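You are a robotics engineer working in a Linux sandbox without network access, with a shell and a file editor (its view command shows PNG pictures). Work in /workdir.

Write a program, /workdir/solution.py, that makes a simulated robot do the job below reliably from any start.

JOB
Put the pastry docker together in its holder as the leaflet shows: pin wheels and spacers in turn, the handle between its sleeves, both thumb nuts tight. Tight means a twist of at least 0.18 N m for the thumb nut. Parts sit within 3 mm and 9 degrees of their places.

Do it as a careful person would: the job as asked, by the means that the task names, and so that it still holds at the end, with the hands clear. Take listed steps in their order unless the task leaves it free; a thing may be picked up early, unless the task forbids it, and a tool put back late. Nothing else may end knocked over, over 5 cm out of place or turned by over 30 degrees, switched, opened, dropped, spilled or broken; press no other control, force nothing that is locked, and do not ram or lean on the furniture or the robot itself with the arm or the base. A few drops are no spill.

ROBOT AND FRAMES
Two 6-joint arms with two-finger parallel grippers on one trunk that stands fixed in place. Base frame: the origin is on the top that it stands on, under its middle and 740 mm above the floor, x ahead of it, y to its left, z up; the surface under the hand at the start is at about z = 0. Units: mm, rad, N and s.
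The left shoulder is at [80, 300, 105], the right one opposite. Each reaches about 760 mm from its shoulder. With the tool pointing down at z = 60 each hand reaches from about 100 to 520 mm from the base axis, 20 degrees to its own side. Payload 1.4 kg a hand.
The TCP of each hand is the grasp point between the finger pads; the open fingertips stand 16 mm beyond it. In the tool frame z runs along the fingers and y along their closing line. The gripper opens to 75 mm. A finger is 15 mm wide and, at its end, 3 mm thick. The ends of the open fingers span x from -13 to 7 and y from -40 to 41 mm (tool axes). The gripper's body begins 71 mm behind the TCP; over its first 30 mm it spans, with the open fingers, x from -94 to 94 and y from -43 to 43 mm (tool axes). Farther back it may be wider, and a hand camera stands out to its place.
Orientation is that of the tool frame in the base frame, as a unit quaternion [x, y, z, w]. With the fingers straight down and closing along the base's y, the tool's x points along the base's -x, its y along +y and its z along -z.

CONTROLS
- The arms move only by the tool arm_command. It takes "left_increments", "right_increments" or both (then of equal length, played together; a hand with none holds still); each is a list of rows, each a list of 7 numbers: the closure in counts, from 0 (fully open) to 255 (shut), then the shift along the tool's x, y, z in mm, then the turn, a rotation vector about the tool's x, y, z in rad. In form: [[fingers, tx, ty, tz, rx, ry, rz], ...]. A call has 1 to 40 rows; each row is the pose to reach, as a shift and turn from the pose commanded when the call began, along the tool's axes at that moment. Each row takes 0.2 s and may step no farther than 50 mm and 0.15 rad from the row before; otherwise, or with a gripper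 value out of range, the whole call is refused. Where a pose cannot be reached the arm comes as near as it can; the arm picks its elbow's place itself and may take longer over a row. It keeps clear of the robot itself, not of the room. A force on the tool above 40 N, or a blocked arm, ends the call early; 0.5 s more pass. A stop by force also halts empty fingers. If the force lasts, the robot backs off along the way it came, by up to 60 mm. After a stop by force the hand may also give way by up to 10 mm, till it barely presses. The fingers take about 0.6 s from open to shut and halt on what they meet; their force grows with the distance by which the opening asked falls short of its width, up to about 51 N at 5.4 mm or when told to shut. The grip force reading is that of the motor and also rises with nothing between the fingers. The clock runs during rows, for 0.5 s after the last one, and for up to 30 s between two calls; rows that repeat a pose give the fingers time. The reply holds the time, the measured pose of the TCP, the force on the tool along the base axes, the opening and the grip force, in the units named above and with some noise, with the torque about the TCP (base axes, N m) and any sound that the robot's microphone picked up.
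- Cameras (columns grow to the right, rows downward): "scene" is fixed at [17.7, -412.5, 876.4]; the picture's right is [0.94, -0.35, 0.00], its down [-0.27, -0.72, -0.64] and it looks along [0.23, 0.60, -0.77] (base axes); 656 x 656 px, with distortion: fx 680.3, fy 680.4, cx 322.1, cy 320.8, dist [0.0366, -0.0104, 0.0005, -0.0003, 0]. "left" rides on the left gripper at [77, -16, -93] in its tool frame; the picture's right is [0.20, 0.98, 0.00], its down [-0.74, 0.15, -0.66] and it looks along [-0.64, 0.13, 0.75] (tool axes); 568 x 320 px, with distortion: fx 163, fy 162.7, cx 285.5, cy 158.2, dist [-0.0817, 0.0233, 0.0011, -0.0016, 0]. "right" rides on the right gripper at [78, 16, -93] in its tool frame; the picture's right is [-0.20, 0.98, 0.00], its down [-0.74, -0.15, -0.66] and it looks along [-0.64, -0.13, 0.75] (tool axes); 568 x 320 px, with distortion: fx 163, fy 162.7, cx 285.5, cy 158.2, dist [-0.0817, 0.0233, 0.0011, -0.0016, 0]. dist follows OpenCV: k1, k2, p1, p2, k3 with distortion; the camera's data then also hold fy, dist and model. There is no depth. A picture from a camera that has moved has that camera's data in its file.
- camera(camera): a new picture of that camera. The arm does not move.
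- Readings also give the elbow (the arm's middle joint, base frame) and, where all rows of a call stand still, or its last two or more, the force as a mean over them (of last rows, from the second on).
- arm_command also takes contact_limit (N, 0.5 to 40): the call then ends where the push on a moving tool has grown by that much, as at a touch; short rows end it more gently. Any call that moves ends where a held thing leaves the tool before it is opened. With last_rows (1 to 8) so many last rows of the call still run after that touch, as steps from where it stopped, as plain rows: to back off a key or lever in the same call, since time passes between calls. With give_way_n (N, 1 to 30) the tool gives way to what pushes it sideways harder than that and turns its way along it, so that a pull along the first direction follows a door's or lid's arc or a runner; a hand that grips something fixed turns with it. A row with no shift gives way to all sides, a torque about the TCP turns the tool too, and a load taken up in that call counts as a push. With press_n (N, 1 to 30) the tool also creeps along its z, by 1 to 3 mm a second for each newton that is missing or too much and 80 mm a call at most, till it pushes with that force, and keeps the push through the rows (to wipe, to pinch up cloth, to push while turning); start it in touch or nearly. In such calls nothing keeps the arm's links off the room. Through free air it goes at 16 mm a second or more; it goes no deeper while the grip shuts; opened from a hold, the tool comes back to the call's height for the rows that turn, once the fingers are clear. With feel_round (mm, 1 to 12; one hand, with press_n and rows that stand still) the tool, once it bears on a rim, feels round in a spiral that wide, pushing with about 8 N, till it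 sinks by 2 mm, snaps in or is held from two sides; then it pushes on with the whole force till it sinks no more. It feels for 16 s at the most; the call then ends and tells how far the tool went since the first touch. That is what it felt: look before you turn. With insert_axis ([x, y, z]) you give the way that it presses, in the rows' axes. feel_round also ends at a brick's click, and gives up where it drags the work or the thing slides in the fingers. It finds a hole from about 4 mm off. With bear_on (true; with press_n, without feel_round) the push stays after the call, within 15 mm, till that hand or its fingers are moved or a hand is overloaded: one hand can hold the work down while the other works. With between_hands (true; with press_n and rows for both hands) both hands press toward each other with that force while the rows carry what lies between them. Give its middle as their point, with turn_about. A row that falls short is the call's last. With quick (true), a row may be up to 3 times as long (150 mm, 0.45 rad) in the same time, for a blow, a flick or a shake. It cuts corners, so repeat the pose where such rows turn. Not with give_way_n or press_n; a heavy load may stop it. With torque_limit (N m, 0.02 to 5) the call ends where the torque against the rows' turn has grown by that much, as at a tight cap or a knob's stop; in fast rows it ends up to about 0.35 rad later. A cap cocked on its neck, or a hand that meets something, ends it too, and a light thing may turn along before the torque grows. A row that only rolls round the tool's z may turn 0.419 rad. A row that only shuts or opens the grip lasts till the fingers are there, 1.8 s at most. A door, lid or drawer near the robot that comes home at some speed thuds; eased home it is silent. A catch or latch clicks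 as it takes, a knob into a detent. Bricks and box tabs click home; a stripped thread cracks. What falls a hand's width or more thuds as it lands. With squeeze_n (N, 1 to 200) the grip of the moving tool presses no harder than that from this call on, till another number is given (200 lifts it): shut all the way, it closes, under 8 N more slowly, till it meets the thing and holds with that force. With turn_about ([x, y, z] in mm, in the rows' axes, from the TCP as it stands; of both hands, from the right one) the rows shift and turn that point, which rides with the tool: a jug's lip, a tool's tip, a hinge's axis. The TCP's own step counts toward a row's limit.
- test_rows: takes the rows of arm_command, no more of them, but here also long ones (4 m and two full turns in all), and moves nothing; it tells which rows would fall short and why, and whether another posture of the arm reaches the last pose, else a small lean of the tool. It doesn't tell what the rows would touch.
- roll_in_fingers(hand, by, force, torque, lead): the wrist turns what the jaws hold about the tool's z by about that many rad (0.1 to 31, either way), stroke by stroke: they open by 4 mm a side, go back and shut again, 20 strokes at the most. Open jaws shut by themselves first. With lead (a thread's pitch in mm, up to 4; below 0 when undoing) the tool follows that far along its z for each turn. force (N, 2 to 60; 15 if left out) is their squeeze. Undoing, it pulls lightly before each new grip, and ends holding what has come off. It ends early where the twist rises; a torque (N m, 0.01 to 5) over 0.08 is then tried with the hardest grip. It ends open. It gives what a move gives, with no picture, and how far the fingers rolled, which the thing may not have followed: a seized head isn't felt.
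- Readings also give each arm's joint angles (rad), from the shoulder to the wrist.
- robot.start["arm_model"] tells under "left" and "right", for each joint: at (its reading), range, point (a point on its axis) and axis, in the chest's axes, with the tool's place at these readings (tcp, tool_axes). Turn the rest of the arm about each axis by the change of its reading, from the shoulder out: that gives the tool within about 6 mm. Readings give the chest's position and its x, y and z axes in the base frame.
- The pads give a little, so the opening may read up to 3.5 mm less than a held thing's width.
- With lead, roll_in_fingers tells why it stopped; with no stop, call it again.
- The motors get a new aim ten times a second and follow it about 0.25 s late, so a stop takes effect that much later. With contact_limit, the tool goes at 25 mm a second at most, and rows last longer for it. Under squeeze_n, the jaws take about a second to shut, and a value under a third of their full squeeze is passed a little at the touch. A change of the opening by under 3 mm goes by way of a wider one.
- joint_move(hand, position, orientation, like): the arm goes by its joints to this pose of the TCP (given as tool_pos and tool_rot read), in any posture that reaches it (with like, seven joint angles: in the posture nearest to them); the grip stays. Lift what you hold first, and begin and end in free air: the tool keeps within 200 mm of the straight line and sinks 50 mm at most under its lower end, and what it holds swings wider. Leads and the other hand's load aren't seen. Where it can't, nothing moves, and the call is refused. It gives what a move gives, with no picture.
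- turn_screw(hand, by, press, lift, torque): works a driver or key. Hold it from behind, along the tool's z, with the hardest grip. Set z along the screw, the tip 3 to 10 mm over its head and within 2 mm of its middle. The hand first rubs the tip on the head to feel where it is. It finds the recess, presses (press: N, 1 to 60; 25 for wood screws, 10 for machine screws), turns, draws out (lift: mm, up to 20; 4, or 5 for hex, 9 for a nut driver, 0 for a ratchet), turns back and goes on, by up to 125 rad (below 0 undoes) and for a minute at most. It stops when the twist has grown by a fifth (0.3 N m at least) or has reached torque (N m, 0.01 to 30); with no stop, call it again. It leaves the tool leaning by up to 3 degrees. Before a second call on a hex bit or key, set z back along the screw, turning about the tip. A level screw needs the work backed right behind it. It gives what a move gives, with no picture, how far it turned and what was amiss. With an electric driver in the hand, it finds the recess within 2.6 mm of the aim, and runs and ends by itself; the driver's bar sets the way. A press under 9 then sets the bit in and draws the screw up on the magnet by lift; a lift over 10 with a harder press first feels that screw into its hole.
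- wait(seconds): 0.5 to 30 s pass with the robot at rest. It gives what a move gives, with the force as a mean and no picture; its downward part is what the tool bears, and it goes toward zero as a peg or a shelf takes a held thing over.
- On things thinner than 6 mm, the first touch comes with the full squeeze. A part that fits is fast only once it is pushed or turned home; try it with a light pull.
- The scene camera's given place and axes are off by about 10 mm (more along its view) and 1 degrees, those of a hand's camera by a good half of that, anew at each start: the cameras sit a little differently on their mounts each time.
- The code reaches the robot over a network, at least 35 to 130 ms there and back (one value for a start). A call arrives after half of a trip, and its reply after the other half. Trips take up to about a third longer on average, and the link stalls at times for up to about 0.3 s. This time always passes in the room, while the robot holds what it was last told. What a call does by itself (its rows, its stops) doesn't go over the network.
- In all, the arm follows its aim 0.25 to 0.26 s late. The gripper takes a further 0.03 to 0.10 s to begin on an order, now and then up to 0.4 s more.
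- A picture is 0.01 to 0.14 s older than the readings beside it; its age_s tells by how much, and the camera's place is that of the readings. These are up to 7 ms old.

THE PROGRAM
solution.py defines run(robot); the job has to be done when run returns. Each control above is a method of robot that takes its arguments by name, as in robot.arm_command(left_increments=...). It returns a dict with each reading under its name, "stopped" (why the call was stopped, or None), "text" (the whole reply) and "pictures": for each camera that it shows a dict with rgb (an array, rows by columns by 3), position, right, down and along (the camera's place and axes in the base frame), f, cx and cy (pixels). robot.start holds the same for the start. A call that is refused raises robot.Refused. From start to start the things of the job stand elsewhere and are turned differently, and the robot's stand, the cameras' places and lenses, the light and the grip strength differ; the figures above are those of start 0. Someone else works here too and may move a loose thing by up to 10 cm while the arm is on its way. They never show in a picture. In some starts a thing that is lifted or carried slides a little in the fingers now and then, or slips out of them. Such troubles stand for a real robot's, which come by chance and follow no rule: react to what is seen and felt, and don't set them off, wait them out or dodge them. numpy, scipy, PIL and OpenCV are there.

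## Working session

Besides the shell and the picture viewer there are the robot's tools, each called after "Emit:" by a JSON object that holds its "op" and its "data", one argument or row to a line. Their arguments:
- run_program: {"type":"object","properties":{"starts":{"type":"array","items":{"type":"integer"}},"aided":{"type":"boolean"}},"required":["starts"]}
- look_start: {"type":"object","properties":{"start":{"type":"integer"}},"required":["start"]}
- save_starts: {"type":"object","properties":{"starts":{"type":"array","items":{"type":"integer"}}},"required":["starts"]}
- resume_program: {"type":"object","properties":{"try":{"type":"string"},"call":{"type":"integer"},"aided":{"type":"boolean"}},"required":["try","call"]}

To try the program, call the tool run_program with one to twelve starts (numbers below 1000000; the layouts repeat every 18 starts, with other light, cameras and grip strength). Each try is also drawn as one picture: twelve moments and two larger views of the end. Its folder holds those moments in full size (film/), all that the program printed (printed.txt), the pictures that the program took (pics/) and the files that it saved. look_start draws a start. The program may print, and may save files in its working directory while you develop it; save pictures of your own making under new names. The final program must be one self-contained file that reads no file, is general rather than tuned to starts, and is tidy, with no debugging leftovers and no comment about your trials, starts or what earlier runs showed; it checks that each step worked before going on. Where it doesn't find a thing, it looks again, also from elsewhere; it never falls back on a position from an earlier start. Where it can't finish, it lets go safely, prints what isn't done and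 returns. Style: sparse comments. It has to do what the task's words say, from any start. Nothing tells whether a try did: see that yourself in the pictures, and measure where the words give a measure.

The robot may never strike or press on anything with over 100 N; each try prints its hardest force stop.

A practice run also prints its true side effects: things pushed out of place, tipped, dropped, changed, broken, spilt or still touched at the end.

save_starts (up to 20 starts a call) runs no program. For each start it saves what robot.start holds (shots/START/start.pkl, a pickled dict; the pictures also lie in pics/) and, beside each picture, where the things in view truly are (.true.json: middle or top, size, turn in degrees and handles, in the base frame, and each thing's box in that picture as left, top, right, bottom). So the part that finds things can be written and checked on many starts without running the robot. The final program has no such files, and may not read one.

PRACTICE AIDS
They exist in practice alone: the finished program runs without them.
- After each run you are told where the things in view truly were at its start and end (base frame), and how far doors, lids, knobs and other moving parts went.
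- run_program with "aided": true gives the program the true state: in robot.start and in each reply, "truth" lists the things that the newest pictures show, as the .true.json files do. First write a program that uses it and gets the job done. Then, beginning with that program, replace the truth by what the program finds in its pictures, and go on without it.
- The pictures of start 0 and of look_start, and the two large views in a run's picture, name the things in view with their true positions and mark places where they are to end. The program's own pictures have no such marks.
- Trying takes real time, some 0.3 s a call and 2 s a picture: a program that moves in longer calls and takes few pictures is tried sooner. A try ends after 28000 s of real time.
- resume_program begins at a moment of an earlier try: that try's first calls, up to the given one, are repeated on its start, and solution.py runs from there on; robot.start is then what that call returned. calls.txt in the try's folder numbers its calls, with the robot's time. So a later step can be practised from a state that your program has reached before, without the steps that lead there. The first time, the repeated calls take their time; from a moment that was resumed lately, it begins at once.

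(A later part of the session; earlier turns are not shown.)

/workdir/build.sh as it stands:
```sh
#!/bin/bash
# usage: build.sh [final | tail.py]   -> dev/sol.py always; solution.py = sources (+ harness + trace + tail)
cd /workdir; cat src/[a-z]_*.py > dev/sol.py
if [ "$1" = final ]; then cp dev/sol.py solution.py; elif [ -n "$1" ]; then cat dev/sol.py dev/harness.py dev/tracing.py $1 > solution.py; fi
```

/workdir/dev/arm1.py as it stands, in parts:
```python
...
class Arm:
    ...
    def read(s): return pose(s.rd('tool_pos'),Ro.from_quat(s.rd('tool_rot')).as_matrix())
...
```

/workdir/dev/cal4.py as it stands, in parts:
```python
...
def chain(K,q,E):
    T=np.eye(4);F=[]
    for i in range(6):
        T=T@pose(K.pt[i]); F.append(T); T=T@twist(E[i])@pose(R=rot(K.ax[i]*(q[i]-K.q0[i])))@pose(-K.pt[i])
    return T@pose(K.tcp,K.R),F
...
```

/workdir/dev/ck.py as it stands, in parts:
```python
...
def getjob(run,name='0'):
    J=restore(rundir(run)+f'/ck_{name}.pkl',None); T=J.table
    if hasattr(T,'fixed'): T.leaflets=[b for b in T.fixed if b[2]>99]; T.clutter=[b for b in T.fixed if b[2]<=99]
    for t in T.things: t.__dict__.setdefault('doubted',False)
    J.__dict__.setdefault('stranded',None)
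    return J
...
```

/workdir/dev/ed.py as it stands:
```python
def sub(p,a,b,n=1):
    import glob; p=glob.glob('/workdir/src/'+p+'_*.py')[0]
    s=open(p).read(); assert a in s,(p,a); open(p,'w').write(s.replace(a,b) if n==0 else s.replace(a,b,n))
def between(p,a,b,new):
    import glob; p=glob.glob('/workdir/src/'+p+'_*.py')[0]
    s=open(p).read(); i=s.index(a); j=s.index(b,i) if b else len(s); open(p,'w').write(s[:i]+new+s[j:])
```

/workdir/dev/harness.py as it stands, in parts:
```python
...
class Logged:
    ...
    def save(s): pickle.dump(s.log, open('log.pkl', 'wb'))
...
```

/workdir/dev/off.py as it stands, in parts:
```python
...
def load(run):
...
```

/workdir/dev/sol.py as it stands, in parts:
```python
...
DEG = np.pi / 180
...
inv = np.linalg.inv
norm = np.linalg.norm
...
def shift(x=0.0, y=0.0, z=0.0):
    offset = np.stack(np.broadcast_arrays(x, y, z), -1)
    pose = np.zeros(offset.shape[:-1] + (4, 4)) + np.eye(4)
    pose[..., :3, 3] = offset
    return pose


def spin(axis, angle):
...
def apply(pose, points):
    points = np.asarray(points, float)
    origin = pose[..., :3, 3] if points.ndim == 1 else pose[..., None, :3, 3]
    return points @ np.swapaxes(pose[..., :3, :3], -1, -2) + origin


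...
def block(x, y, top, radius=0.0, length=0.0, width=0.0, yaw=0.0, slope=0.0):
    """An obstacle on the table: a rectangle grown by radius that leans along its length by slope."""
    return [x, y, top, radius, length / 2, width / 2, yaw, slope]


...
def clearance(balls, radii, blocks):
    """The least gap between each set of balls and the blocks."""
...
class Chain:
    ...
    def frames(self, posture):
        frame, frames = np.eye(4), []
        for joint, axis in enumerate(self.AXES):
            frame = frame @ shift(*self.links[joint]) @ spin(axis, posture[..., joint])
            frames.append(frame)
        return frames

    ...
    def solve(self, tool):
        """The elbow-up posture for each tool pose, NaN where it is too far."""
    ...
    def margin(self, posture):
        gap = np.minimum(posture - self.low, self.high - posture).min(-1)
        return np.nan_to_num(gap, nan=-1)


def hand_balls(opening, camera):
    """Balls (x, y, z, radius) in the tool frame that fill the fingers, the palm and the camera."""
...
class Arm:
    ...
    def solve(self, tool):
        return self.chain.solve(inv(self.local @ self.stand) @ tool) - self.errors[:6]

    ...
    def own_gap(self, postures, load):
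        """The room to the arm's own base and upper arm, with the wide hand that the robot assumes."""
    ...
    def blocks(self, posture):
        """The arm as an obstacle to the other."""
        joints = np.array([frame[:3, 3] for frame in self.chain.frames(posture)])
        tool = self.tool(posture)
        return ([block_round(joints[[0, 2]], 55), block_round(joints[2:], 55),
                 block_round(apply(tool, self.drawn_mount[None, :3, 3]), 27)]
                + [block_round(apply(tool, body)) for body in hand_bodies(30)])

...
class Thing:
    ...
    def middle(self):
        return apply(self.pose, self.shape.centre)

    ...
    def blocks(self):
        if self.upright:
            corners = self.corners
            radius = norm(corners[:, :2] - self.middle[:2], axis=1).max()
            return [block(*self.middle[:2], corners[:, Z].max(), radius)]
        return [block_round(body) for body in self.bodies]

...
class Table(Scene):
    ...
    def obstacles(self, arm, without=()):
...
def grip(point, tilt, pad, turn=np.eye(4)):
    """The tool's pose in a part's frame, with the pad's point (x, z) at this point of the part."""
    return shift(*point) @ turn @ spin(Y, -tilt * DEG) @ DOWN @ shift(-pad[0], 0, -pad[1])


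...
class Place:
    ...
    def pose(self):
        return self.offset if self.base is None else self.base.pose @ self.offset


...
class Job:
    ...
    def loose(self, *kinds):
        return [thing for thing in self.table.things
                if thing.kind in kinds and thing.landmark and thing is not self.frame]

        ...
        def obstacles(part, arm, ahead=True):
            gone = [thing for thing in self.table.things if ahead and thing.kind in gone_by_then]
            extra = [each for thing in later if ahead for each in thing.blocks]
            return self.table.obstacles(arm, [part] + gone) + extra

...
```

```bash
cd /workdir/dev; cat > t42.py <<'E'
from off import *
from scipy.optimize import least_squares
r,arms,_,_=load('35.6'); good,edge=pickle.load(open('edge.pkl','rb'))
ch=arms['left'].chain
def mir(s,q): return q*([1,1,1,1,1,1] if s=='left' else [-1,1,1,1,-1,-1])
Q=np.array([mir(s,q) for s,q,*_ in edge]+[mir(s,q) for s,q,_ in good]); NE=len(edge)
F=ch.frames(Q); T=F[5]@ch.flange; B=shift(*ch.base[:2])
T0=inv(B)@T; T1=inv(F[0])@T; T2=inv(F[1])@T
def box(P,c,h):
    d=np.abs(P-c)-h; return norm(np.maximum(d,0),axis=-1)+np.minimum(d.max(-1),0)
def cyl(P,rad,top):
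    d=np.stack([np.hypot(P[...,0],P[...,1])-rad,P[...,2]-top],-1); return norm(np.maximum(d,0),axis=-1)+np.minimum(d.max(-1),0)
def seg(P,a,b):
    v=b-a; t=np.clip((P-a)@v/(v@v),0,1); return norm(P-a-t[...,None]*v,axis=-1)
def handpts(p):
    S=p[:4*NS].reshape(NS,4); H=[]
    for i,j in PAIRS: H+=list(np.linspace(S[i],S[j],5))
    H=np.array(H); return np.vstack([H,H*[1,-1,1,1],p[4*NS:4*NS+8].reshape(2,4)])
S0=[[0,40,12,4],[-3,48,-50,10],[0,50,-72,11],[-83,50,-72,11],[-30,30,-130,15],[-50,45,-50,10]]; NS=len(S0); PAIRS=[(0,1),(1,2),(2,3),(2,4),(0,5)]
p0=np.r_[np.ravel(S0),[78,-16,-95,12,40,0,-100,8],[0,0,0,0,0,200,48],[45,100],[36,100,60,0,0],[20,30,40,35]]
def gaps(p,full=False):
    H=handpts(p); b=p[4*NS+8:]
    P0,P1,P2=[apply(t,H[:,:3]) for t in (T0,T1,T2)]
    A=np.stack([seg(P2,b[0:3],b[3:6])-b[6],cyl(P0,b[7],b[8]),box(P0,[b[12],b[13],0],b[9:12]),seg(P1,np.array([b[14],-b[15],b[16]]),np.array([b[14],b[15],b[16]]))-b[17]],1)-H[:,3]
    return A if full else A.reshape(len(Q),-1).min(1)
def res(p):
    g=gaps(p); g[NE:]=np.minimum(g[NE:],0); return np.r_[g,(p-p0)*0.05]
o=least_squares(res,p0,loss='soft_l1',f_scale=1.5,max_nfev=40,x_scale=5)
p=o.x; print(p[:4*NS+8].reshape(-1,4)); b=p[4*NS+8:]; print('upper',b[:7],'cyl',b[7:9],'box',b[9:14],'sh',b[14:])
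A=gaps(p,True); g=gaps(p); print(np.percentile(g[:NE],[1,5,25,50,75,95,99])); H=handpts(p)
body,ball=np.divmod(A.reshape(len(Q),-1).argmin(1),len(H))
for b in range(4):
    m=(body==b)[:NE]; print(b,m.sum(),m.any() and np.percentile(g[:NE][m],[1,5,25,50,75,95,99]))
from collections import Counter
for (b,h),n in Counter(zip(body[:NE],ball[:NE])).most_common(14): m=((body==b)&(ball==h))[:NE]; print(b,H[h].round(),n,np.percentile(g[:NE][m],[5,50,95]))
np.save('/tmp/p.npy',p)
E
time python3 t42.py
```

```text
[[   3.1   37.7    8.2   34.3]
 [   3.    55.4  -48.3   35.6]
 [  -0.1   57.   -62.3   38.5]
 [-123.9   47.8  -67.6   45.7]
 [ -13.2   18.3  -56.4   48.5]
 [ -66.8   73.1  -51.2   20.4]
 [  88.1  -19.7 -108.8   45.8]
 [ 138.5   17.1  -36.4  -22. ]]
upper [ -1.4  -1.6  -4.8 -30.3   8.7 202.6  17.3] cyl [ 10.4 100. ] box [10.5 81.  45.5  0.1 -1.3] sh [10.5  7.9 44.4 15.7]
[-7.2 -4.  -1.3  0.1  1.4  4.2  7.3]
0 834 [-5.5 -3.6 -1.3  0.1  1.3  4.   6.2]
1 0 False
2 361 [-12.9  -5.4  -1.6  -0.1   1.9   5.   23.2]
3 45 [-3.2 -2.8 -0.8  0.2  1.   2.6  4.2]
0 [  88.  -20. -109.   46.] 373 [-4.4  0.1  5. ]
0 [ -0.  57. -62.  38.] 92 [-1.9  0.5  2.7]
2 [ 3. 38.  8. 34.] 77 [-6.5 -0.2  5.6]
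0 [ -0. -57. -62.  38.] 75 [-3.8 -0.5  1.9]
2 [  3. -38.   8.  34.] 53 [-8.3  0.6  7.3]
0 [  3. -42.  -6.  35.] 27 [-1.5  0.4  1.5]
0 [-31.  55. -64.  40.] 25 [-1.2  0.7  3. ]
2 [  88.  -20. -109.   46.] 24 [-13.   -1.2   7.3]
0 [  3.  51. -34.  35.] 22 [-1.6 -0.4  1.2]
2 [  3.  51. -34.  35.] 22 [-1.8  1.2  3.1]
0 [  3. -55. -48.  36.] 22 [-2.3  0.1  3.6]
0 [  3. -51. -34.  35.] 21 [-2.1 -0.6  0.7]
0 [-31. -55. -64.  40.] 18 [-1.7 -0.3  1.1]
0 [ 3. 42. -6. 35.] 17 [-1.2  0.4  2.1]
real	2m52.451s
user	2m0.718s
sys	0m35.108s
```

```bash
cd /workdir/dev; cat > t43.py <<'E'
exec(open('t42.py').read().split('def handpts')[0])
def handpts(p):
    S=p[:12].reshape(3,4); H=np.vstack([np.linspace(S[0],S[1],5),np.linspace(S[1],S[2],4)[1:]])
    return np.vstack([H,H*[1,-1,1,1],p[12:16]])
p0=np.r_[[3,38,8,3],[0,57,-62,6],[-95,50,-66,12],[88,-20,-109,14],[0,-10,-30,203],[42,112,77]]
def gaps(p,full=False):
    H=handpts(p); b=p[16:]
    P0,P2=[apply(t,H[:,:3]) for t in (T0,T2)]
    A=np.stack([seg(P2,np.array([b[0],0,b[1]]),np.array([b[2],0,b[3]]))-49,box(P0,0,b[4:7])],1)-H[:,3]
    return A if full else A.reshape(len(Q),-1).min(1)
def res(p):
    g=gaps(p); g[NE:]=np.minimum(g[NE:],0); return np.r_[g,(p-p0)*0.15]
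o=least_squares(res,p0,loss='soft_l1',f_scale=1.5,max_nfev=30,x_scale=5)
p=o.x; print(p[:16].reshape(-1,4),p[16:])
A=gaps(p,True); g=gaps(p); print(np.percentile(g[:NE],[1,5,25,50,75,95,99])); H=handpts(p)
body,ball=np.divmod(A.reshape(len(Q),-1).argmin(1),len(H))
from collections import Counter
for (b,h),n in Counter(zip(body[:NE],ball[:NE])).most_common(18): m=((body==b)&(ball==h))[:NE]; print(b,H[h].round(),n,np.percentile(g[:NE][m],[5,50,95]))
for i in np.argsort(-np.abs(g[:NE]))[:14]: print('%.0f'%g[i],body[i],H[ball[i]].round(),apply(T0[i],H[ball[i],:3]).round(),np.degrees(Q[i]).round(),'tcp',T0[i,:3,3].round())
E
time python3 t43.py
```

```text
[[   2.2   39.6    9.8   11. ]
 [   0.5   56.8  -57.5   14.7]
 [ -84.5   48.5  -53.2   23.3]
 [  91.   -20.6 -107.1   20. ]] [-10.7  -3.7 -40.9 201.9  29.3  98.9  57.2]
[-7.4 -4.9 -1.9  0.1  1.8  5.6  9.7]
0 [  91.  -21. -107.   20.] 410 [-4.9  0.1  4.8]
0 [  1.  57. -57.  15.] 131 [-3.6  0.2  3. ]
0 [  1. -57. -57.  15.] 88 [-4.6 -0.5  2.9]
1 [ 2. 40. 10. 11.] 69 [-4.9  0.2  6.2]
1 [  2. -40.  10.  11.] 37 [-7.3  1.4  9.3]
0 [  2. -44.  -7.  12.] 36 [-4.2 -0.3  2.3]
0 [ 2. 44. -7. 12.] 34 [-3.2  0.2  4.2]
0 [  1.  48. -24.  13.] 33 [-2.7 -0.2  2.8]
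0 [  1. -48. -24.  13.] 33 [-4.4 -0.9  1.6]
0 [  1. -52. -41.  14.] 32 [-2.6  0.4  2.7]
0 [  1.  52. -41.  14.] 29 [-3.3  0.6  3.9]
0 [-28.  54. -56.  18.] 29 [-2.3  1.2  7.5]
0 [-28. -54. -56.  18.] 24 [-2.6 -0.2  5.3]
1 [  1.  52. -41.  14.] 22 [-6.3  2.3  6.4]
1 [  91.  -21. -107.   20.] 21 [-8.6  1.4  9.2]
1 [ 2. 44. -7. 12.] 19 [-7.6  0.4  5.5]
1 [  1.  48. -24.  13.] 17 [-6.6 -0.2  3.7]
1 [-56. -51. -55.  20.] 16 [-6.2  0.7 10. ]
117 0 [-85.  48. -53.  23.] [  64. -170.  182.] [-86. -11.  26. -19.  19. 115.] tcp [  35. -257.  120.]
68 1 [-28. -54. -56.  18.] [  54. -178.   78.] [-93.  12.  37. -27.  49. -41.] tcp [ 134. -198.   80.]
54 1 [  1. -48. -24.  13.] [  61. -148.   90.] [-93.  18.  29. -12.  36. -30.] tcp [ 107. -173.   80.]
34 1 [-28. -54. -56.  18.] [  43. -139.   87.] [-92.   7.  41. -21.  42. -37.] tcp [ 124. -150.   80.]
-15 1 [  2. -40.  10.  11.] [26. 91.  6.] [ 57.   4.  47. -29.  16. -20.] tcp [ 11. 127.  18.]
12 1 [  91.  -21. -107.   20.] [  -6. -131.   54.] [-56. -40.  67. -49.  29.  54.] tcp [ 129. -104.   18.]
12 0 [  1.  52. -41.  14.] [51. 67. 94.] [ 66.  -8.  47. -20.  -6.  54.] tcp [94. 80. 45.]
12 0 [-56. -51. -55.  20.] [ 22. -85. 121.] [ -63.  -16.   47.  -15.  -11. -106.] tcp [  69. -113.   45.]
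11 1 [-56.  51. -55.  20.] [40. 82. 87.] [ 38. -24.  58. -29.  25. 112.] tcp [ 93. 115.  18.]
11 0 [  91.  -21. -107.   20.] [69. 30. 55.] [-43. -82.  76. -48.   3. -38.] tcp [148. -88.  60.]
11 1 [ 2. 44. -7. 12.] [51. 87. 64.] [ 79.  -5.  43. -19.  -4.  64.] tcp [ 76. 119.  45.]
-10 1 [  2. -40.  10.  11.] [ 30. -91.  15.] [-15.   7.  54. -24. -11.   8.] tcp [ 39. -51.  18.]
10 1 [  2. -40.  10.  11.] [51. 69. 46.] [  8.   7.  46. -18.  20. -42.] tcp [81. 97. 45.]
10 1 [-56. -51. -55.  20.] [  -1. -126.   72.] [-94.   3.  45. -22.  22. -59.] tcp [  88. -136.   45.]
real	0m13.588s
user	0m9.569s
sys	0m3.339s
```

```bash
cd /workdir/dev; python3 - <<'E'
from ed import *
between('b','    def own_gap(self','    def blocks(self','''    def own_gap(self, postures, load):
        """The room to the arm's own base and upper arm, for the wide hand that the robot assumes."""
        side = np.vstack([np.linspace([2, 40, 10, 11], [1, 57, -58, 15], 5),
                          np.linspace([-28, 54, -56, 18], [-85, 49, -53, 23], 3)])
        camera = [*(self.drawn_mount[:3, 3] * 1.17), 20]
        hand = np.vstack([side, side * [1, -1, 1, 1], camera, *([] if load is None else [load])])
        frames = self.chain.frames(postures)
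        balls = apply(frames[5] @ self.chain.flange, hand[:, :3])
        x, y, z = np.moveaxis(apply(inv(frames[1] @ shift(-11) @ spin(Y, -0.146)), balls), -1, 0)
        upper = np.sqrt(x * x + y * y + (z - z.clip(-4, 204)) ** 2) - hand[:, 3] - 49
        base = block(*self.chain.base[:2], 57, 0, 59, 198)
        return np.minimum(upper.min(-1, initial=60), clearance(balls, hand[:, 3], [base]))

''')
E
cd ..; ./build.sh; cd dev; cat > t44.py <<'E'
from ck import *
good,edge=pickle.load(open('edge.pkl','rb')); r,arms,_,_=load('35.6')
for s in ('left','right'):
    g=arms[s].own_gap(np.array([e[1] for e in edge if e[0]==s]),None); print(np.percentile(g,[1,5,25,50,75,95,99]))
for run in ('34.42','34.33'):
    J=getjob(run,'0'); T=J.table; arm=T.arms[0]
    part=min(J.loose('spacer'),key=lambda p:p.middle[0]); print(part.middle, 'errors',np.degrees(arm.errors[:6]),arm.errors[6:9])
    B=T.obstacles(arm,[part]); R=[]
    for tilt in range(-60,61,5):
      for lean in (0,):
        tools=part.pose@spin(Z,np.arange(0,360,5)*DEG)@grip((0,0,7),tilt,(1,11.5),spin(X,lean*DEG))
        P=arm.solve(shift(z=np.array([[3],[20],[40],[68]]))@tools); m=np.degrees(arm.chain.margin(P))
        for i in np.flatnonzero(m[0]>1):
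            ok=m[:,i]>1; own=np.full(4,-99.); own[ok]=arm.own_gap(P[ok,i],None)
            hand=hand_balls(42,arm.drawn_mount[:3,3]); low=(apply(tools[i],hand[:,:3])[:,2]-hand[:,3]).min()
            R.append((own[:2].min(),tilt,i*5,own,m[:,i],np.degrees(P[0,i]).round(),low))
    R.sort(key=lambda r:-r[0])
    for r in R[:14]: print('  t',*r[1:6],'low %.0f'%r[6])
E
python3 t44.py
```

```text
[-7.7 -5.4 -2.2 -0.1  2.   5.9  9.3]
[-6.7 -4.8 -2.  -0.1  2.1  6.   9. ]
[117.5 364.    6. ] errors [0.8 0.4 0.1 0.9 0.5 0.3] [ 0.6  0.8 -1.8]
  t -60 5 [ 15.3  14.8  13.7 -99. ] [12.5  9.1  4.9 -1.1] [ 18.  38.  36. -14.  12.  -7.] low -37
  t -60 0 [ 15.3  13.1  12.1 -99. ] [13.2  9.8  5.5 -0.6] [ 14.  37.  37. -15.  13.  -8.] low -37
  t -55 10 [ 12.2  12.4  12.6 -99. ] [13.9 10.3  6.  -0.3] [ 22.  33.  37. -16.  10.  -7.] low -28
  t -60 10 [ 11.9  12.1  12.3 -99. ] [11.8  8.5  4.4 -1.6] [ 22.  38.  35. -14.  10.  -6.] low -37
  t -55 5 [ 12.7  11.3  11.2 -99. ] [14.5 10.9  6.5  0.1] [ 18.  33.  38. -17.  11.  -8.] low -28
  t -60 355 [ 13.3  11.2  10.4 -99. ] [14.  10.5  6.2 -0. ] [ 11.  37.  38. -16.  14.  -9.] low -37
  t -55 0 [ 11.    9.7   9.8 -99. ] [15.2 11.5  7.   0.6] [ 15.  32.  39. -17.  12.  -9.] low -28
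  t -60 350 [ 10.8   9.2   8.7 -99. ] [14.9 11.3  6.9  0.6] [  7.  36.  39. -17.  15. -10.] low -37
  t -50 15 [  8.9   9.1   9.4 -99. ] [15.5 11.7  7.1  0.6] [ 25.  28.  38. -17.   8.  -7.] low -19
  t -50 10 [  9.4   8.8   9.7 -99. ] [16.  12.1  7.5  1. ] [ 22.  28.  39. -18.   9.  -8.] low -19
  t -55 15 [  8.7   8.9   9.1 -99. ] [13.4  9.8  5.5 -0.7] [ 25.  33.  36. -15.   9.  -6.] low -28
  t -60 15 [  8.5   8.7   8.9 -99. ] [11.2  7.9  3.9 -2.1] [ 25.  39.  34. -13.   9.  -5.] low -37
  t -55 355 [ 9.2  8.   8.4 -0.2] [16.  12.2  7.6  1.1] [ 11.  31.  40. -18.  13. -10.] low -28
  t -50 5 [7.9 7.5 8.5 5.2] [16.5 12.6  8.   1.4] [ 19.  27.  40. -19.  11. -10.] low -19
[122.1 351.5   6. ] errors [-0.7 -0.1  0.8  0.1  1.6 -1.2] [-1.2 -0.6 -1.9]
  t -60 10 [ 17.7  17.6  16.4 -99. ] [10.2  6.9  2.9 -3. ] [ 21.  39.  33. -12.   6.  -3.] low -37
  t -60 5 [ 18.1  15.8  14.6 -99. ] [10.7  7.4  3.3 -2.7] [ 17.  39.  34. -13.   8.  -4.] low -37
  t -55 15 [ 14.9  15.   15.  -99. ] [12.   8.4  4.2 -2. ] [ 24.  34.  35. -14.   5.  -3.] low -28
  t -60 15 [ 14.8  14.9  15.1 -99. ] [ 9.8  6.5  2.5 -3.4] [ 24.  39.  32. -12.   5.  -2.] low -37
  t -60 0 [ 16.2  13.9  12.8 -99. ] [11.3  7.9  3.8 -2.3] [ 14.  38.  35. -13.   9.  -5.] low -37
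  t -55 10 [ 15.2  13.6  13.3 -99. ] [12.4  8.8  4.5 -1.7] [ 21.  34.  35. -14.   6.  -4.] low -28
  t -50 20 [ 12.   12.2  12.3 -99. ] [13.8 10.1  5.6 -0.8] [ 28.  29.  36. -16.   3.  -2.] low -19
  t -55 20 [ 11.9  12.1  12.3 -99. ] [11.7  8.2  3.9 -2.2] [ 28.  34.  34. -14.   3.  -2.] low -28
  t -60 355 [ 14.1  11.9  10.9 -99. ] [11.9  8.5  4.3 -1.8] [ 10.  38.  36. -14.  10.  -6.] low -37
  t -60 20 [ 11.8  12.   12.2 -99. ] [ 9.5  6.2  2.2 -3.6] [ 28.  39.  32. -11.   4.  -1.] low -37
  t -55 5 [ 13.3  11.8  11.6 -99. ] [12.8  9.2  4.9 -1.4] [ 17.  34.  36. -15.   7.  -5.] low -28
  t -50 15 [ 11.7  10.9  11.5 -99. ] [14.1 10.3  5.8 -0.6] [ 24.  29.  37. -16.   4.  -4.] low -19
  t -55 0 [ 11.4   9.9   9.8 -99. ] [13.3  9.7  5.3 -1. ] [ 14.  33.  37. -15.   8.  -6.] low -28
  t -60 350 [ 11.9   9.8   9.  -99. ] [12.6  9.1  4.9 -1.3] [  7.  37.  37. -15.  11.  -6.] low -37
```

```bash
cd /workdir/dev; sed -i 's/for lean in (0,):/for lean in LEANS:/; s/R.append((own\[:2\].min(),tilt,i\*5,/if low>-.5: R.append((own[:2].min(),(tilt,lean),i*5,/; s/R\[:14\]/R[:8]/; s/^for s in.*/LEANS=eval(sys.argv[1])/; /^    g=arms/d' t44.py; python3 t44.py "(0,)"; python3 t44.py "(-20,-10,10,20)"
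```

```text
[117.5 364.    6. ] errors [0.8 0.4 0.1 0.9 0.5 0.3] [ 0.6  0.8 -1.8]
  t (-35, 0) 35 [-3.6 -3.4 -3.2  8.8] [20.3 15.9 10.9  4. ] [ 39.  13.  43. -22.   3.  -4.] low 5
  t (-35, 0) 30 [-3.8 -1.6 -0.1  9.7] [20.4 16.1 11.   4. ] [ 36.  13.  44. -22.   4.  -6.] low 5
  t (-35, 0) 335 [ -4.7  -1.4  -7.7 -16.1] [24.3 19.4 13.7  6.2] [  1.   5.  53. -26.  14. -23.] low 5
  t (-35, 0) 25 [-5.  -2.6  1.5  8.9] [20.6 16.2 11.2  4.2] [ 33.  13.  44. -23.   5.  -7.] low 5
  t (-35, 0) 340 [ -5.6  -2.3  -3.4 -12.8] [23.9 19.1 13.5  6. ] [  4.   6.  52. -26.  13. -21.] low 5
  t (-35, 0) 330 [ -3.8  -5.7 -13.  -19. ] [24.7 19.7 14.   6.3] [ -3.   4.  55. -27.  15. -24.] low 5
  t (-30, 0) 340 [ -5.8  -1.8  -6.9 -14.4] [24.8 19.8 14.2  6.7] [  6.  -0.  54. -27.  12. -24.] low 4
  t (-30, 0) 335 [ -3.9  -5.8 -12.  -17.7] [25.1 20.  14.3  6.7] [  2.  -1.  55. -27.  13. -25.] low 4
[122.1 351.5   6. ] errors [-0.7 -0.1  0.8  0.1  1.6 -1.2] [-1.2 -0.6 -1.9]
  t (-35, 0) 40 [ 1.4  1.5  1.7 13.4] [19.4 15.1 10.   3.1] [ 41.  13.  43. -21.  -2.   2.] low 4
  t (-35, 0) 35 [ 0.6  2.7  4.1 13.6] [19.4 15.1 10.   3.1] [ 38.  13.  43. -21.  -1.   0.] low 4
  t (-35, 0) 45 [-0.9 -0.8 -0.6 12.4] [19.5 15.1 10.1  3.1] [ 44.  13.  43. -21.  -3.   4.] low 4
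  t (-30, 0) 45 [-1.1 -0.8 -0.7 12.6] [21.2 16.7 11.5  4.5] [ 44.   8.  45. -23.  -3.   4.] low 4
  t (-35, 0) 30 [-1.6  0.6  4.5 11.6] [19.5 15.1 10.1  3.1] [ 35.  13.  43. -21.   0.  -1.] low 4
  t (-35, 0) 50 [-3.  -2.9 -2.7 11.7] [19.5 15.2 10.1  3.2] [ 47.  13.  43. -22.  -4.   5.] low 4
  t (-30, 0) 50 [-3.  -2.9 -2.8 11.9] [21.3 16.8 11.6  4.5] [ 47.   7.  46. -23.  -3.   6.] low 4
  t (-35, 0) 25 [-3.7 -1.4  2.6  9.9] [19.6 15.2 10.1  3.2] [ 32.  13.  43. -22.   1.  -3.] low 4
[117.5 364.    6. ] errors [0.8 0.4 0.1 0.9 0.5 0.3] [ 0.6  0.8 -1.8]
  t (-35, -10) 355 [12.2 14.4  7.8 -4.6] [20.8 16.3 11.1  3.9] [ 19.  12.  46. -23.   6. -26.] low 1
  t (-35, -10) 350 [11.8 12.   4.5 -7.4] [21.1 16.6 11.3  4.1] [ 16.  11.  47. -23.   7. -28.] low 1
  t (-35, -10) 0 [10.6 12.7 11.1 -1.6] [20.5 16.  10.8  3.8] [ 23.  12.  46. -22.   5. -25.] low 1
  t (-30, -10) 355 [10.5 13.5  5.7 -5.1] [22.  17.3 12.   4.8] [ 21.   6.  48. -24.   5. -28.] low 0
  t (-30, -10) 350 [11.9  9.5  2.  -8. ] [22.2 17.5 12.1  4.9] [ 18.   6.  49. -24.   6. -30.] low 0
  t (-25, -10) 355 [ 9.4  9.3  2.9 -5.7] [23.  18.3 12.9  5.6] [ 23.   1.  50. -25.   4. -31.] low 0
  t (-35, -10) 5 [ 9.  11.1 14.6  1.6] [20.2 15.8 10.6  3.6] [ 26.  13.  45. -22.   4. -23.] low 1
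  t (-35, -10) 345 [ 8.5  8.7  0.9 -9.9] [21.5 16.9 11.5  4.3] [ 13.  10.  48. -23.   8. -29.] low 1
[122.1 351.5   6. ] errors [-0.7 -0.1  0.8  0.1  1.6 -1.2] [-1.2 -0.6 -1.9]
  t (-35, -10) 335 [  8.7   8.8  -0.7 -13.1] [20.7 16.  10.7  3.4] [  5.  10.  48. -23.   7. -28.] low 1
  t (-35, -10) 340 [ 7.3  9.7  2.9 -9.9] [20.3 15.8 10.5  3.2] [  8.  11.  47. -22.   6. -26.] low 1
  t (-35, 10) 30 [ 6.7  6.8  6.9 18.5] [19.3 15.   9.9  2.9] [ 29.  14.  43. -21.   5.   9.] low 1
  t (-30, -10) 340 [  6.3   9.2   0.7 -10.5] [21.4 16.7 11.3  4. ] [ 10.   6.  49. -23.   5. -28.] low 0
  t (-35, -10) 345 [ 5.8  8.2  6.6 -6.5] [20.  15.5 10.2  3.1] [ 12.  12.  46. -22.   5. -25.] low 1
  t (-25, -10) 340 [  5.9   5.   -1.6 -11.1] [22.3 17.5 12.   4.7] [ 12.   0.  51. -24.   3. -31.] low 0
  t (-30, -10) 335 [  8.5   5.   -2.8 -13.7] [21.6 16.9 11.4  4.1] [  7.   5.  50. -24.   5. -30.] low 0
  t (-35, -10) 330 [  7.8   4.8  -4.3 -16. ] [21.  16.3 10.9  3.5] [  2.   9.  49. -23.   8. -29.] low 1
```

```bash
cd /workdir/dev; sed 's/spin(X,lean\*DEG))/np.eye(4))@shift(y=lean)/; s/range(-60,61,5)/(-35,-28,-20,-12,6,16,24)/; s/hand_balls(42/hand_balls(75/' t44.py > t45.py; python3 t45.py "(-20,20)"
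```

```text
[117.5 364.    6. ] errors [0.8 0.4 0.1 0.9 0.5 0.3] [ 0.6  0.8 -1.8]
  t (-35, 20) 340 [12.1 12.2  7.7  1.9] [24.7 19.9 14.5  7.1] [  9.   7.  50. -27.  16. -26.] low 5
  t (-35, 20) 345 [10.7 13.5 11.   3.9] [24.1 19.5 14.1  6.8] [ 13.   8.  49. -26.  15. -24.] low 5
  t (-28, 20) 345 [10.7 10.6  6.1  1.9] [25.8 21.  15.5  8.2] [ 15.   0.  52. -28.  14. -28.] low 4
  t (-35, 20) 350 [ 9.3 12.  14.   6. ] [23.6 19.  13.7  6.5] [ 16.   9.  48. -26.  15. -23.] low 5
  t (-35, 20) 335 [10.4  9.3  3.8  0. ] [25.2 20.4 14.9  7.4] [  6.   6.  51. -27.  17. -27.] low 5
  t (-28, 20) 350 [ 8.2 11.8  9.6  3.9] [25.5 20.7 15.2  7.9] [ 18.   1.  51. -27.  13. -26.] low 4
  t (-35, 20) 355 [ 7.9 10.5 14.7  8.2] [23.1 18.6 13.3  6.1] [ 19.  10.  47. -25.  14. -21.] low 5
  t (-35, 20) 0 [ 6.6  9.1 13.2  9.8] [22.6 18.1 12.9  5.8] [ 22.  11.  46. -25.  13. -19.] low 5
[122.1 351.5   6. ] errors [-0.7 -0.1  0.8  0.1  1.6 -1.2] [-1.2 -0.6 -1.9]
  t (-35, -20) 45 [13.8 13.9 14.  18.8] [19.6 15.2 10.2  3.3] [ 39.  14.  43. -22.  -6.   8.] low 4
  t (-35, -20) 50 [12.8 13.  13.1 17.4] [19.7 15.4 10.3  3.4] [ 42.  14.  43. -22.  -7.   9.] low 4
  t (-28, -20) 50 [12.3 12.9 13.  16.3] [22.2 17.6 12.4  5.3] [ 41.   6.  46. -24.  -6.  11.] low 4
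  t (-35, -20) 55 [12.  12.1 12.3 16.1] [19.9 15.5 10.5  3.5] [ 45.  13.  43. -22.  -8.  11.] low 4
  t (-35, -20) 40 [11.7 13.7 15.  20.1] [19.5 15.2 10.1  3.2] [ 36.  14.  43. -21.  -5.   6.] low 4
  t (-28, -20) 55 [10.7 11.4 12.2 14.9] [22.3 17.8 12.6  5.5] [ 44.   6.  46. -24.  -7.  12.] low 4
  t (-35, -20) 60 [10.  10.6 11.5 14.8] [20.1 15.7 10.7  3.7] [ 48.  13.  43. -22.  -9.  12.] low 4
  t (-28, -20) 45 [ 8.1 11.4 13.9 17.7] [22.1 17.5 12.3  5.2] [ 38.   6.  46. -24.  -5.   9.] low 4
```

```bash
cd /workdir; cat src/c_view.py dev/off.py dev/lk.py
```

```text
# Pictures

BLUE, BLACK, RED, PALE = range(4)
FINGERTIP = np.array([4.3, 1.66, 15.7])


def hand_bodies(opening):
    """The corners of the two fingers and of the palm, in the tool frame."""
    finger = np.array([[4, 0, 16.5], [4, 3.5, 16.5], [7.5, 0, 10], [7.5, 4.5, 10], [7.5, 0, -58],
                       [7.5, 26, -58], [-85, 0, -58], [-85, 32, -58]]) + [0, opening / 2, 0]
    return finger, finger * [1, -1, 1], grid([-94, 8], [-80, -30, 30, 80], [-62, -130]).T


class View:
    """A hand camera's picture, with the posture it was taken in and what was seen in it."""

    def __init__(self, arm, picture):
        self.arm, self.opening = arm, arm.opening
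        self.posture = arm.chain.solve(camera_pose(picture) @ inv(arm.drawn_mount))
        self.pose = arm.camera(self.posture)[0]
        self.slack = np.zeros(6)
        self.sightings = {}
        self.focal = np.array([picture["f"], picture.get("fy", picture["f"])])
        self.centre = np.array([picture["cx"], picture["cy"]])
        self.distortion = np.array(picture["dist"], float)
        self.rgb = picture["rgb"]
        self.size = np.array(self.rgb.shape[1::-1])
        self.cover_hand()
        pixels, seen = self.locate(grid(range(120, 460, 10), range(-400, 400, 10), [0]).T)
        colours = self.sample(self.rgb, pixels[None])[0][seen]
        colours = colours if len(colours) > 30 else self.rgb[:60].reshape(-1, 3)
        self.wood = np.median(colours, 0).astype(np.float32)

    def image(self):
        return cv2.GaussianBlur(self.rgb.astype(np.float32), (0, 0), 0.6)

    def without(self, bodies):
        """Which pixels are clear of these convex bodies, given in the camera's frame."""
        hidden = np.pad(np.zeros(self.size[::-1] - 2, np.uint8), 1, constant_values=1)
        for body in bodies:
            pixels = self.project(body[body[:, Z] > 1]).clip(-2000, 2000).round().astype(np.int32)
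            if len(pixels) > 2:
                cv2.fillConvexPoly(hidden, cv2.convexHull(pixels), 1)
        return cv2.dilate(hidden, np.ones((7, 7))) == 0

    def cover_hand(self, load=()):
        back = inv(self.arm.mount)
        self.clear = self.without([apply(back, body) for body in [*hand_bodies(self.opening), *load]])

    def project(self, points):
        """Pixels of points given in the camera's frame."""
        depth = np.maximum(points[..., Z], 1e-3)
        x, y = np.clip(points[..., X] / depth, -4, 4), np.clip(points[..., Y] / depth, -4, 4)
        k1, k2, p1, p2, k3 = self.distortion.tolist()
        r2 = x * x + y * y
        gain = 1 + r2 * (k1 + r2 * (k2 + r2 * k3)) + 2 * (p1 * y + p2 * x)
        return np.stack([x * gain + p2 * r2, y * gain + p1 * r2], -1) * self.focal + self.centre

    def shows(self, pixels):
        column, row = np.moveaxis(np.clip(pixels.round(), 0, self.size - 1).astype(int), -1, 0)
        return self.clear[row, column]

    def locate(self, points):
        points = apply(inv(self.pose), points)
        pixels = self.project(points)
        return pixels, self.shows(pixels) & (points[..., Z] > 10)

    def ground(self, pixels, height):
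        lens = np.column_stack([np.diag([*self.focal, 0])[:, :2], [*self.centre, 1]])
        flat = cv2.undistortPointsIter(np.reshape(pixels, (-1, 1, 2)).astype(float), lens,
                                       self.distortion, None, None, (3, 40, 1e-6))[:, 0]
        rays = np.column_stack([flat, np.ones(len(flat))]) @ self.pose[:3, :3].T
        return self.pose[:3, 3] + rays * (height - self.pose[Z, 3]) / np.minimum(rays[:, Z:], -0.01)

    def residuals(self, points, sighting):
        """How far camera-frame points lie from their seen edges, and what motion changes that."""
        pixels = self.project(points + np.vstack([np.zeros(3), 0.01 * np.eye(3)])[:, None])
        slopes = ((pixels[1:] - pixels[0]) * sighting[:, 5:7]).sum(-1).T / 0.01
        misses = ((sighting[:, 3:5] - pixels[0]) * sighting[:, 5:7]).sum(1)
        return misses, np.hstack([slopes, np.cross(points, slopes)])

    @staticmethod
    def sample(image, pixels, method=cv2.INTER_LINEAR):
        return cv2.remap(image, pixels.astype(np.float32), None, method, None, cv2.BORDER_REPLICATE)

    def field(self):
        """Edge strength, 0 to 1, as a complex number with twice the angle of the edge's normal."""
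        image = np.log(self.image + 20)
        slope = (cv2.Sobel(image, -1, 1, 0) + 1j * cv2.Sobel(image, -1, 0, 1)) / 8
        field = (slope * slope).sum(2).astype(np.complex64)
        field /= np.abs(field) + 0.008
        return cv2.GaussianBlur(field.real, (0, 0), 0.7) + 1j * cv2.GaussianBlur(field.imag, (0, 0), 0.7)

    def outline(self, thing, others=()):
        """Points of the thing's edges that this picture would show, their pixels and normals."""
        place = inv(self.pose) @ thing.pose
        edges = thing.shape.visible(inv(place)[:3, 3])
        eye = self.pose[:3, 3]
        for other in others:
            if other is not thing and other.may_hide(thing, eye):
                back = inv(other.pose)
                points = apply(back @ thing.pose, edges[:, :3])
                edges = edges[~other.shape.hides(points, apply(back, eye))]
        points = apply(place, edges[:, :3])
        pixels = self.project(points)
        tangents = self.project(apply(place, edges[:, :3] + 0.05 * edges[:, 3:6])) - pixels
        normals = tangents[:, ::-1] * [1, -1] / (norm(tangents, axis=1, keepdims=True) + 1e-9)
        shown = np.flatnonzero(self.shows(pixels) & (points[:, Z] > 15))
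        travelled = np.cumsum(np.minimum(norm(tangents[shown], axis=1) * edges[shown, 13] * 20, 3))
        pitch = max(1.5, travelled.max(initial=0) / 160)
        shown = shown[np.diff(travelled // pitch, prepend=0) > 0]
        return np.hstack([edges[shown, :3], pixels[shown], normals[shown]])

    def agreement(self, outline, poses):
        """How well the outline, moved to each pose, lies on edges of the picture."""
        points = apply((inv(self.pose) @ poses).astype(np.float32), outline[:, :3])
        column, row = np.moveaxis(np.clip(self.project(points) + 0.5, 0, self.size - 1).astype(int), -1, 0)
        return (self.field[row, column] * (outline[:, 5] - 1j * outline[:, 6]) ** 2).real.sum(1)

    def sighting(self, outline, radius):
        """The outline moved onto the picture's edges within this radius, with a weight for each."""
        offsets = np.arange(-2 * radius - 2, 2 * radius + 2.1, 0.5)
        across = outline[:, None, 3:5] + offsets[:, None] * outline[:, None, 5:7]
        profile = self.sample(self.image, across, cv2.INTER_CUBIC)
        slope = norm(profile[:, 2:] - profile[:, :-2], axis=2)
        before, here, after = slope[:, :-2], slope[:, 1:-1], slope[:, 2:]
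        peak = (here >= before) & (here > after) & (here > 7)
        places = offsets[2:-2] + peak * (before - after) / np.minimum(before - 2 * here + after, -1e-6) / 4
        scores = peak * np.minimum(here, 60) ** 0.7 * np.exp(-(places / radius) ** 2)
        best = np.arange(len(outline)), scores.argmax(1)
        weights = np.sqrt(peak[best] * np.minimum(here[best] / 25, 1))
        pixels = outline[:, 3:5] + places[best][:, None] * outline[:, 5:7]
        return np.column_stack([outline[:, :3], pixels, outline[:, 5:7], weights])

    def tones(self):
        """How blue, black, red and pale each pixel is beside the wood of the table, 0 to 1."""
        red, green, blue = np.moveaxis(np.log((self.image + 10) / (self.wood + 10)), -1, 0)
        cool = blue - red
        unshaded = np.maximum((cool - 0.05) / 0.2, (-1 - red) / 0.3)
        tones = [np.minimum((cool - 0.8) / 0.3, (-0.2 - red) / 0.3),
                 np.min([(-0.65 - red) / 0.4, (1.15 - cool) / 0.2, unshaded], 0),
                 (red - green - 0.35) / 0.3,
                 np.minimum((cool - 0.15) / 0.2, (red + 0.8) / 0.3)]
        return np.clip(np.stack(tones, -1), 0, 1)

    def blobs(self):
        """Tone and middle pixel of each small thing that lies whole and near in the picture."""
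        tones, blobs = self.tones(), []
        tones[..., PALE] *= cv2.dilate(tones[..., BLUE], np.ones((7, 7))) < 0.3
        for tone, least, most in ((BLUE, 150, 1000), (BLACK, 250, 2600), (RED, 1500, 5000),
                                  (PALE, 900, 3000)):
            patch = (tones[..., tone] > 0.5).astype(np.uint8)
            for rim in cv2.findContours(patch, cv2.RETR_EXTERNAL, cv2.CHAIN_APPROX_NONE)[0]:
                if len(rim) < 14 or not self.shows(rim).all():
                    continue
                spots = self.ground(rim, 10)
                reach = norm(spots.mean(0) - self.pose[:3, 3])
                area = cv2.contourArea(spots[:, :2].astype(np.float32))
                if least < area < most and reach < 2.1 * self.pose[Z, 3] and spots[:, X].max() < 500:
                    moments = cv2.moments(rim)
                    blobs.append((tone, np.array([moments["m10"], moments["m01"]]) / moments["m00"]))
        return blobs


def point_sighting(point, pixel, spread):
    """Rows of (point on the thing, pixel, normal of the edge, weight) for one seen point."""
    return np.array([[*point, *pixel, *normal, 1 / spread] for normal in np.eye(2)])


def fingertips(views):
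    """A sighting of both fingertips from pictures that share their opening."""
    view = views[0]
    light = np.percentile([each.image[..., 0] / each.wood[0] for each in views], 75, axis=0)
    back, rows = inv(view.arm.mount), []
    for side in (-1, 1):
        tip = (FINGERTIP + [0, view.opening / 2, 0]) * [1, side, 1]
        guess, behind = view.project(apply(back, [tip, tip - [0, 0, 5]]))
        ahead = (guess - behind) / norm(guess - behind)
        aside = np.array([-ahead[1], ahead[0]])
        along, across = np.mgrid[-45:36:0.25, -24:24:0.25]
        window = guess + along[..., None] * ahead + across[..., None] * aside
        patch = view.sample(light.astype(np.float32), window, cv2.INTER_CUBIC)
        level = (np.percentile(patch, 3) + np.median(patch[-60:])) / 2
        labels = cv2.connectedComponents((patch < level).astype(np.uint8))[1]
        inside = labels == np.bincount(labels[:, 56:-56].ravel(), minlength=2)[1:].argmax() + 1
        end = along[inside].max(initial=-45)
        if -35 < end < 35:
            pixel = guess + end * ahead + across[inside & (along > end - 2)].mean() * aside
            rows.append(point_sighting(tip, pixel, 0.5))
    return np.vstack(rows + [np.zeros((0, 8))])
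import os; os.environ['OMP_NUM_THREADS']='1'; os.environ['OPENBLAS_NUM_THREADS']='1'
import pickle,glob,time,sys
from sol import *
from mont import mont,rundir
np.set_printoptions(precision=1,suppress=True,linewidth=200)
class Fake:
    Refused=KeyError
def load(run):
    d=rundir(run); L=pickle.load(open(d+'/log.pkl','rb')); r=Fake(); r.start=L[0][2]; r.dir=d; r.log=L
    link=Link(r); arms={h:Arm(link,h) for h in('left','right')}; pics=[]; last=r.start; truth={}
    files=sorted([f for f in glob.glob(d+'/pics/*.png') if '/000_' not in f],key=lambda f:int(os.path.basename(f).split('_')[0]))
    for i,(n,k,x) in enumerate(L):
        if 'left_tool_pos' in x: last=x
        for t in x.get('truth') or []: truth.setdefault((t['name'],*t['centre']),t)
        if n=='camera':
            f=files.pop(0)
            if k['camera']=='scene': continue
            h=k['camera']; p=dict(x['pictures'][h]); p['rgb']=cv2.imread(f)[:,:,::-1]; pics.append((i,h,p,last))
    return r,arms,pics,list(truth.values())
def view(arms,pic):
    i,h,p,last=pic; arms[h].link.reply=last; v=View(arms[h],p); v.i=i; return v
def bgr(im): return np.ascontiguousarray(np.clip(im[...,::-1],0,255).astype(np.uint8))
RUNS=['22.0','22.1']+[f'23.{i}' for i in range(2,8)]
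def overlay(v,things,k=3,box=None,others=()):
    im=cv2.resize(bgr(v.rgb),None,fx=k,fy=k,interpolation=cv2.INTER_CUBIC)
    for t in things:
        for u in (v.outline(t,[o for o in others if o is not t])[:,3:5]+.5)*k-.5:
            x,y=int(round(u[0])),int(round(u[1])); im[max(0,y):y+2,max(0,x):x+2]=(0,255,0)
    if box is not None:
        u=(v.locate(np.array(box[0],float))[0]*k).astype(int).clip(0,[568*k,320*k]); r=box[1]*k; im=np.pad(im,((r,r),(r,r),(0,0)))[u[1]:u[1]+2*r,u[0]:u[0]+2*r]
    return im
"""lk.py RUN.start k crop calls...: pictures of looks with the fitted outlines"""
from off import *
def getlooks(run):
    r,arms,pics,_=load(run); LK={l['call']:l for l in pickle.load(open(r.dir+'/looks.pkl','rb'))}
    return r,arms,{p[0]:p for p in pics},LK
def mkview(arms,P,LK,c):
    v=view(arms,P[c]); l=LK[c]; a=v.arm
    a.errors[11:]=untwist(inv(a.drawn_mount)@l['mount']); v.pose=l['pose']; v.cover_hand(); return v,l
if __name__=='__main__':
    r,arms,P,LK=getlooks(sys.argv[1]); k=int(sys.argv[2]); rad=int(sys.argv[3]); ims=[]
    for c in map(int,sys.argv[4:]):
        v,l=mkview(arms,P,LK,c); T=[Thing(kk,p,None) for kk,p,lm in l['things']]
        if l['load']: T.append(Thing(l['load'][0],l['tool']@l['load'][1],None))
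        box=(apply(l['tool'],[0,0,10.]),rad) if rad else None
        ims+=[overlay(v,[],k,box),overlay(v,T,k,box,T)]
    mont(ims,'/workdir/v/a.png',4 if rad else 2,1)
```

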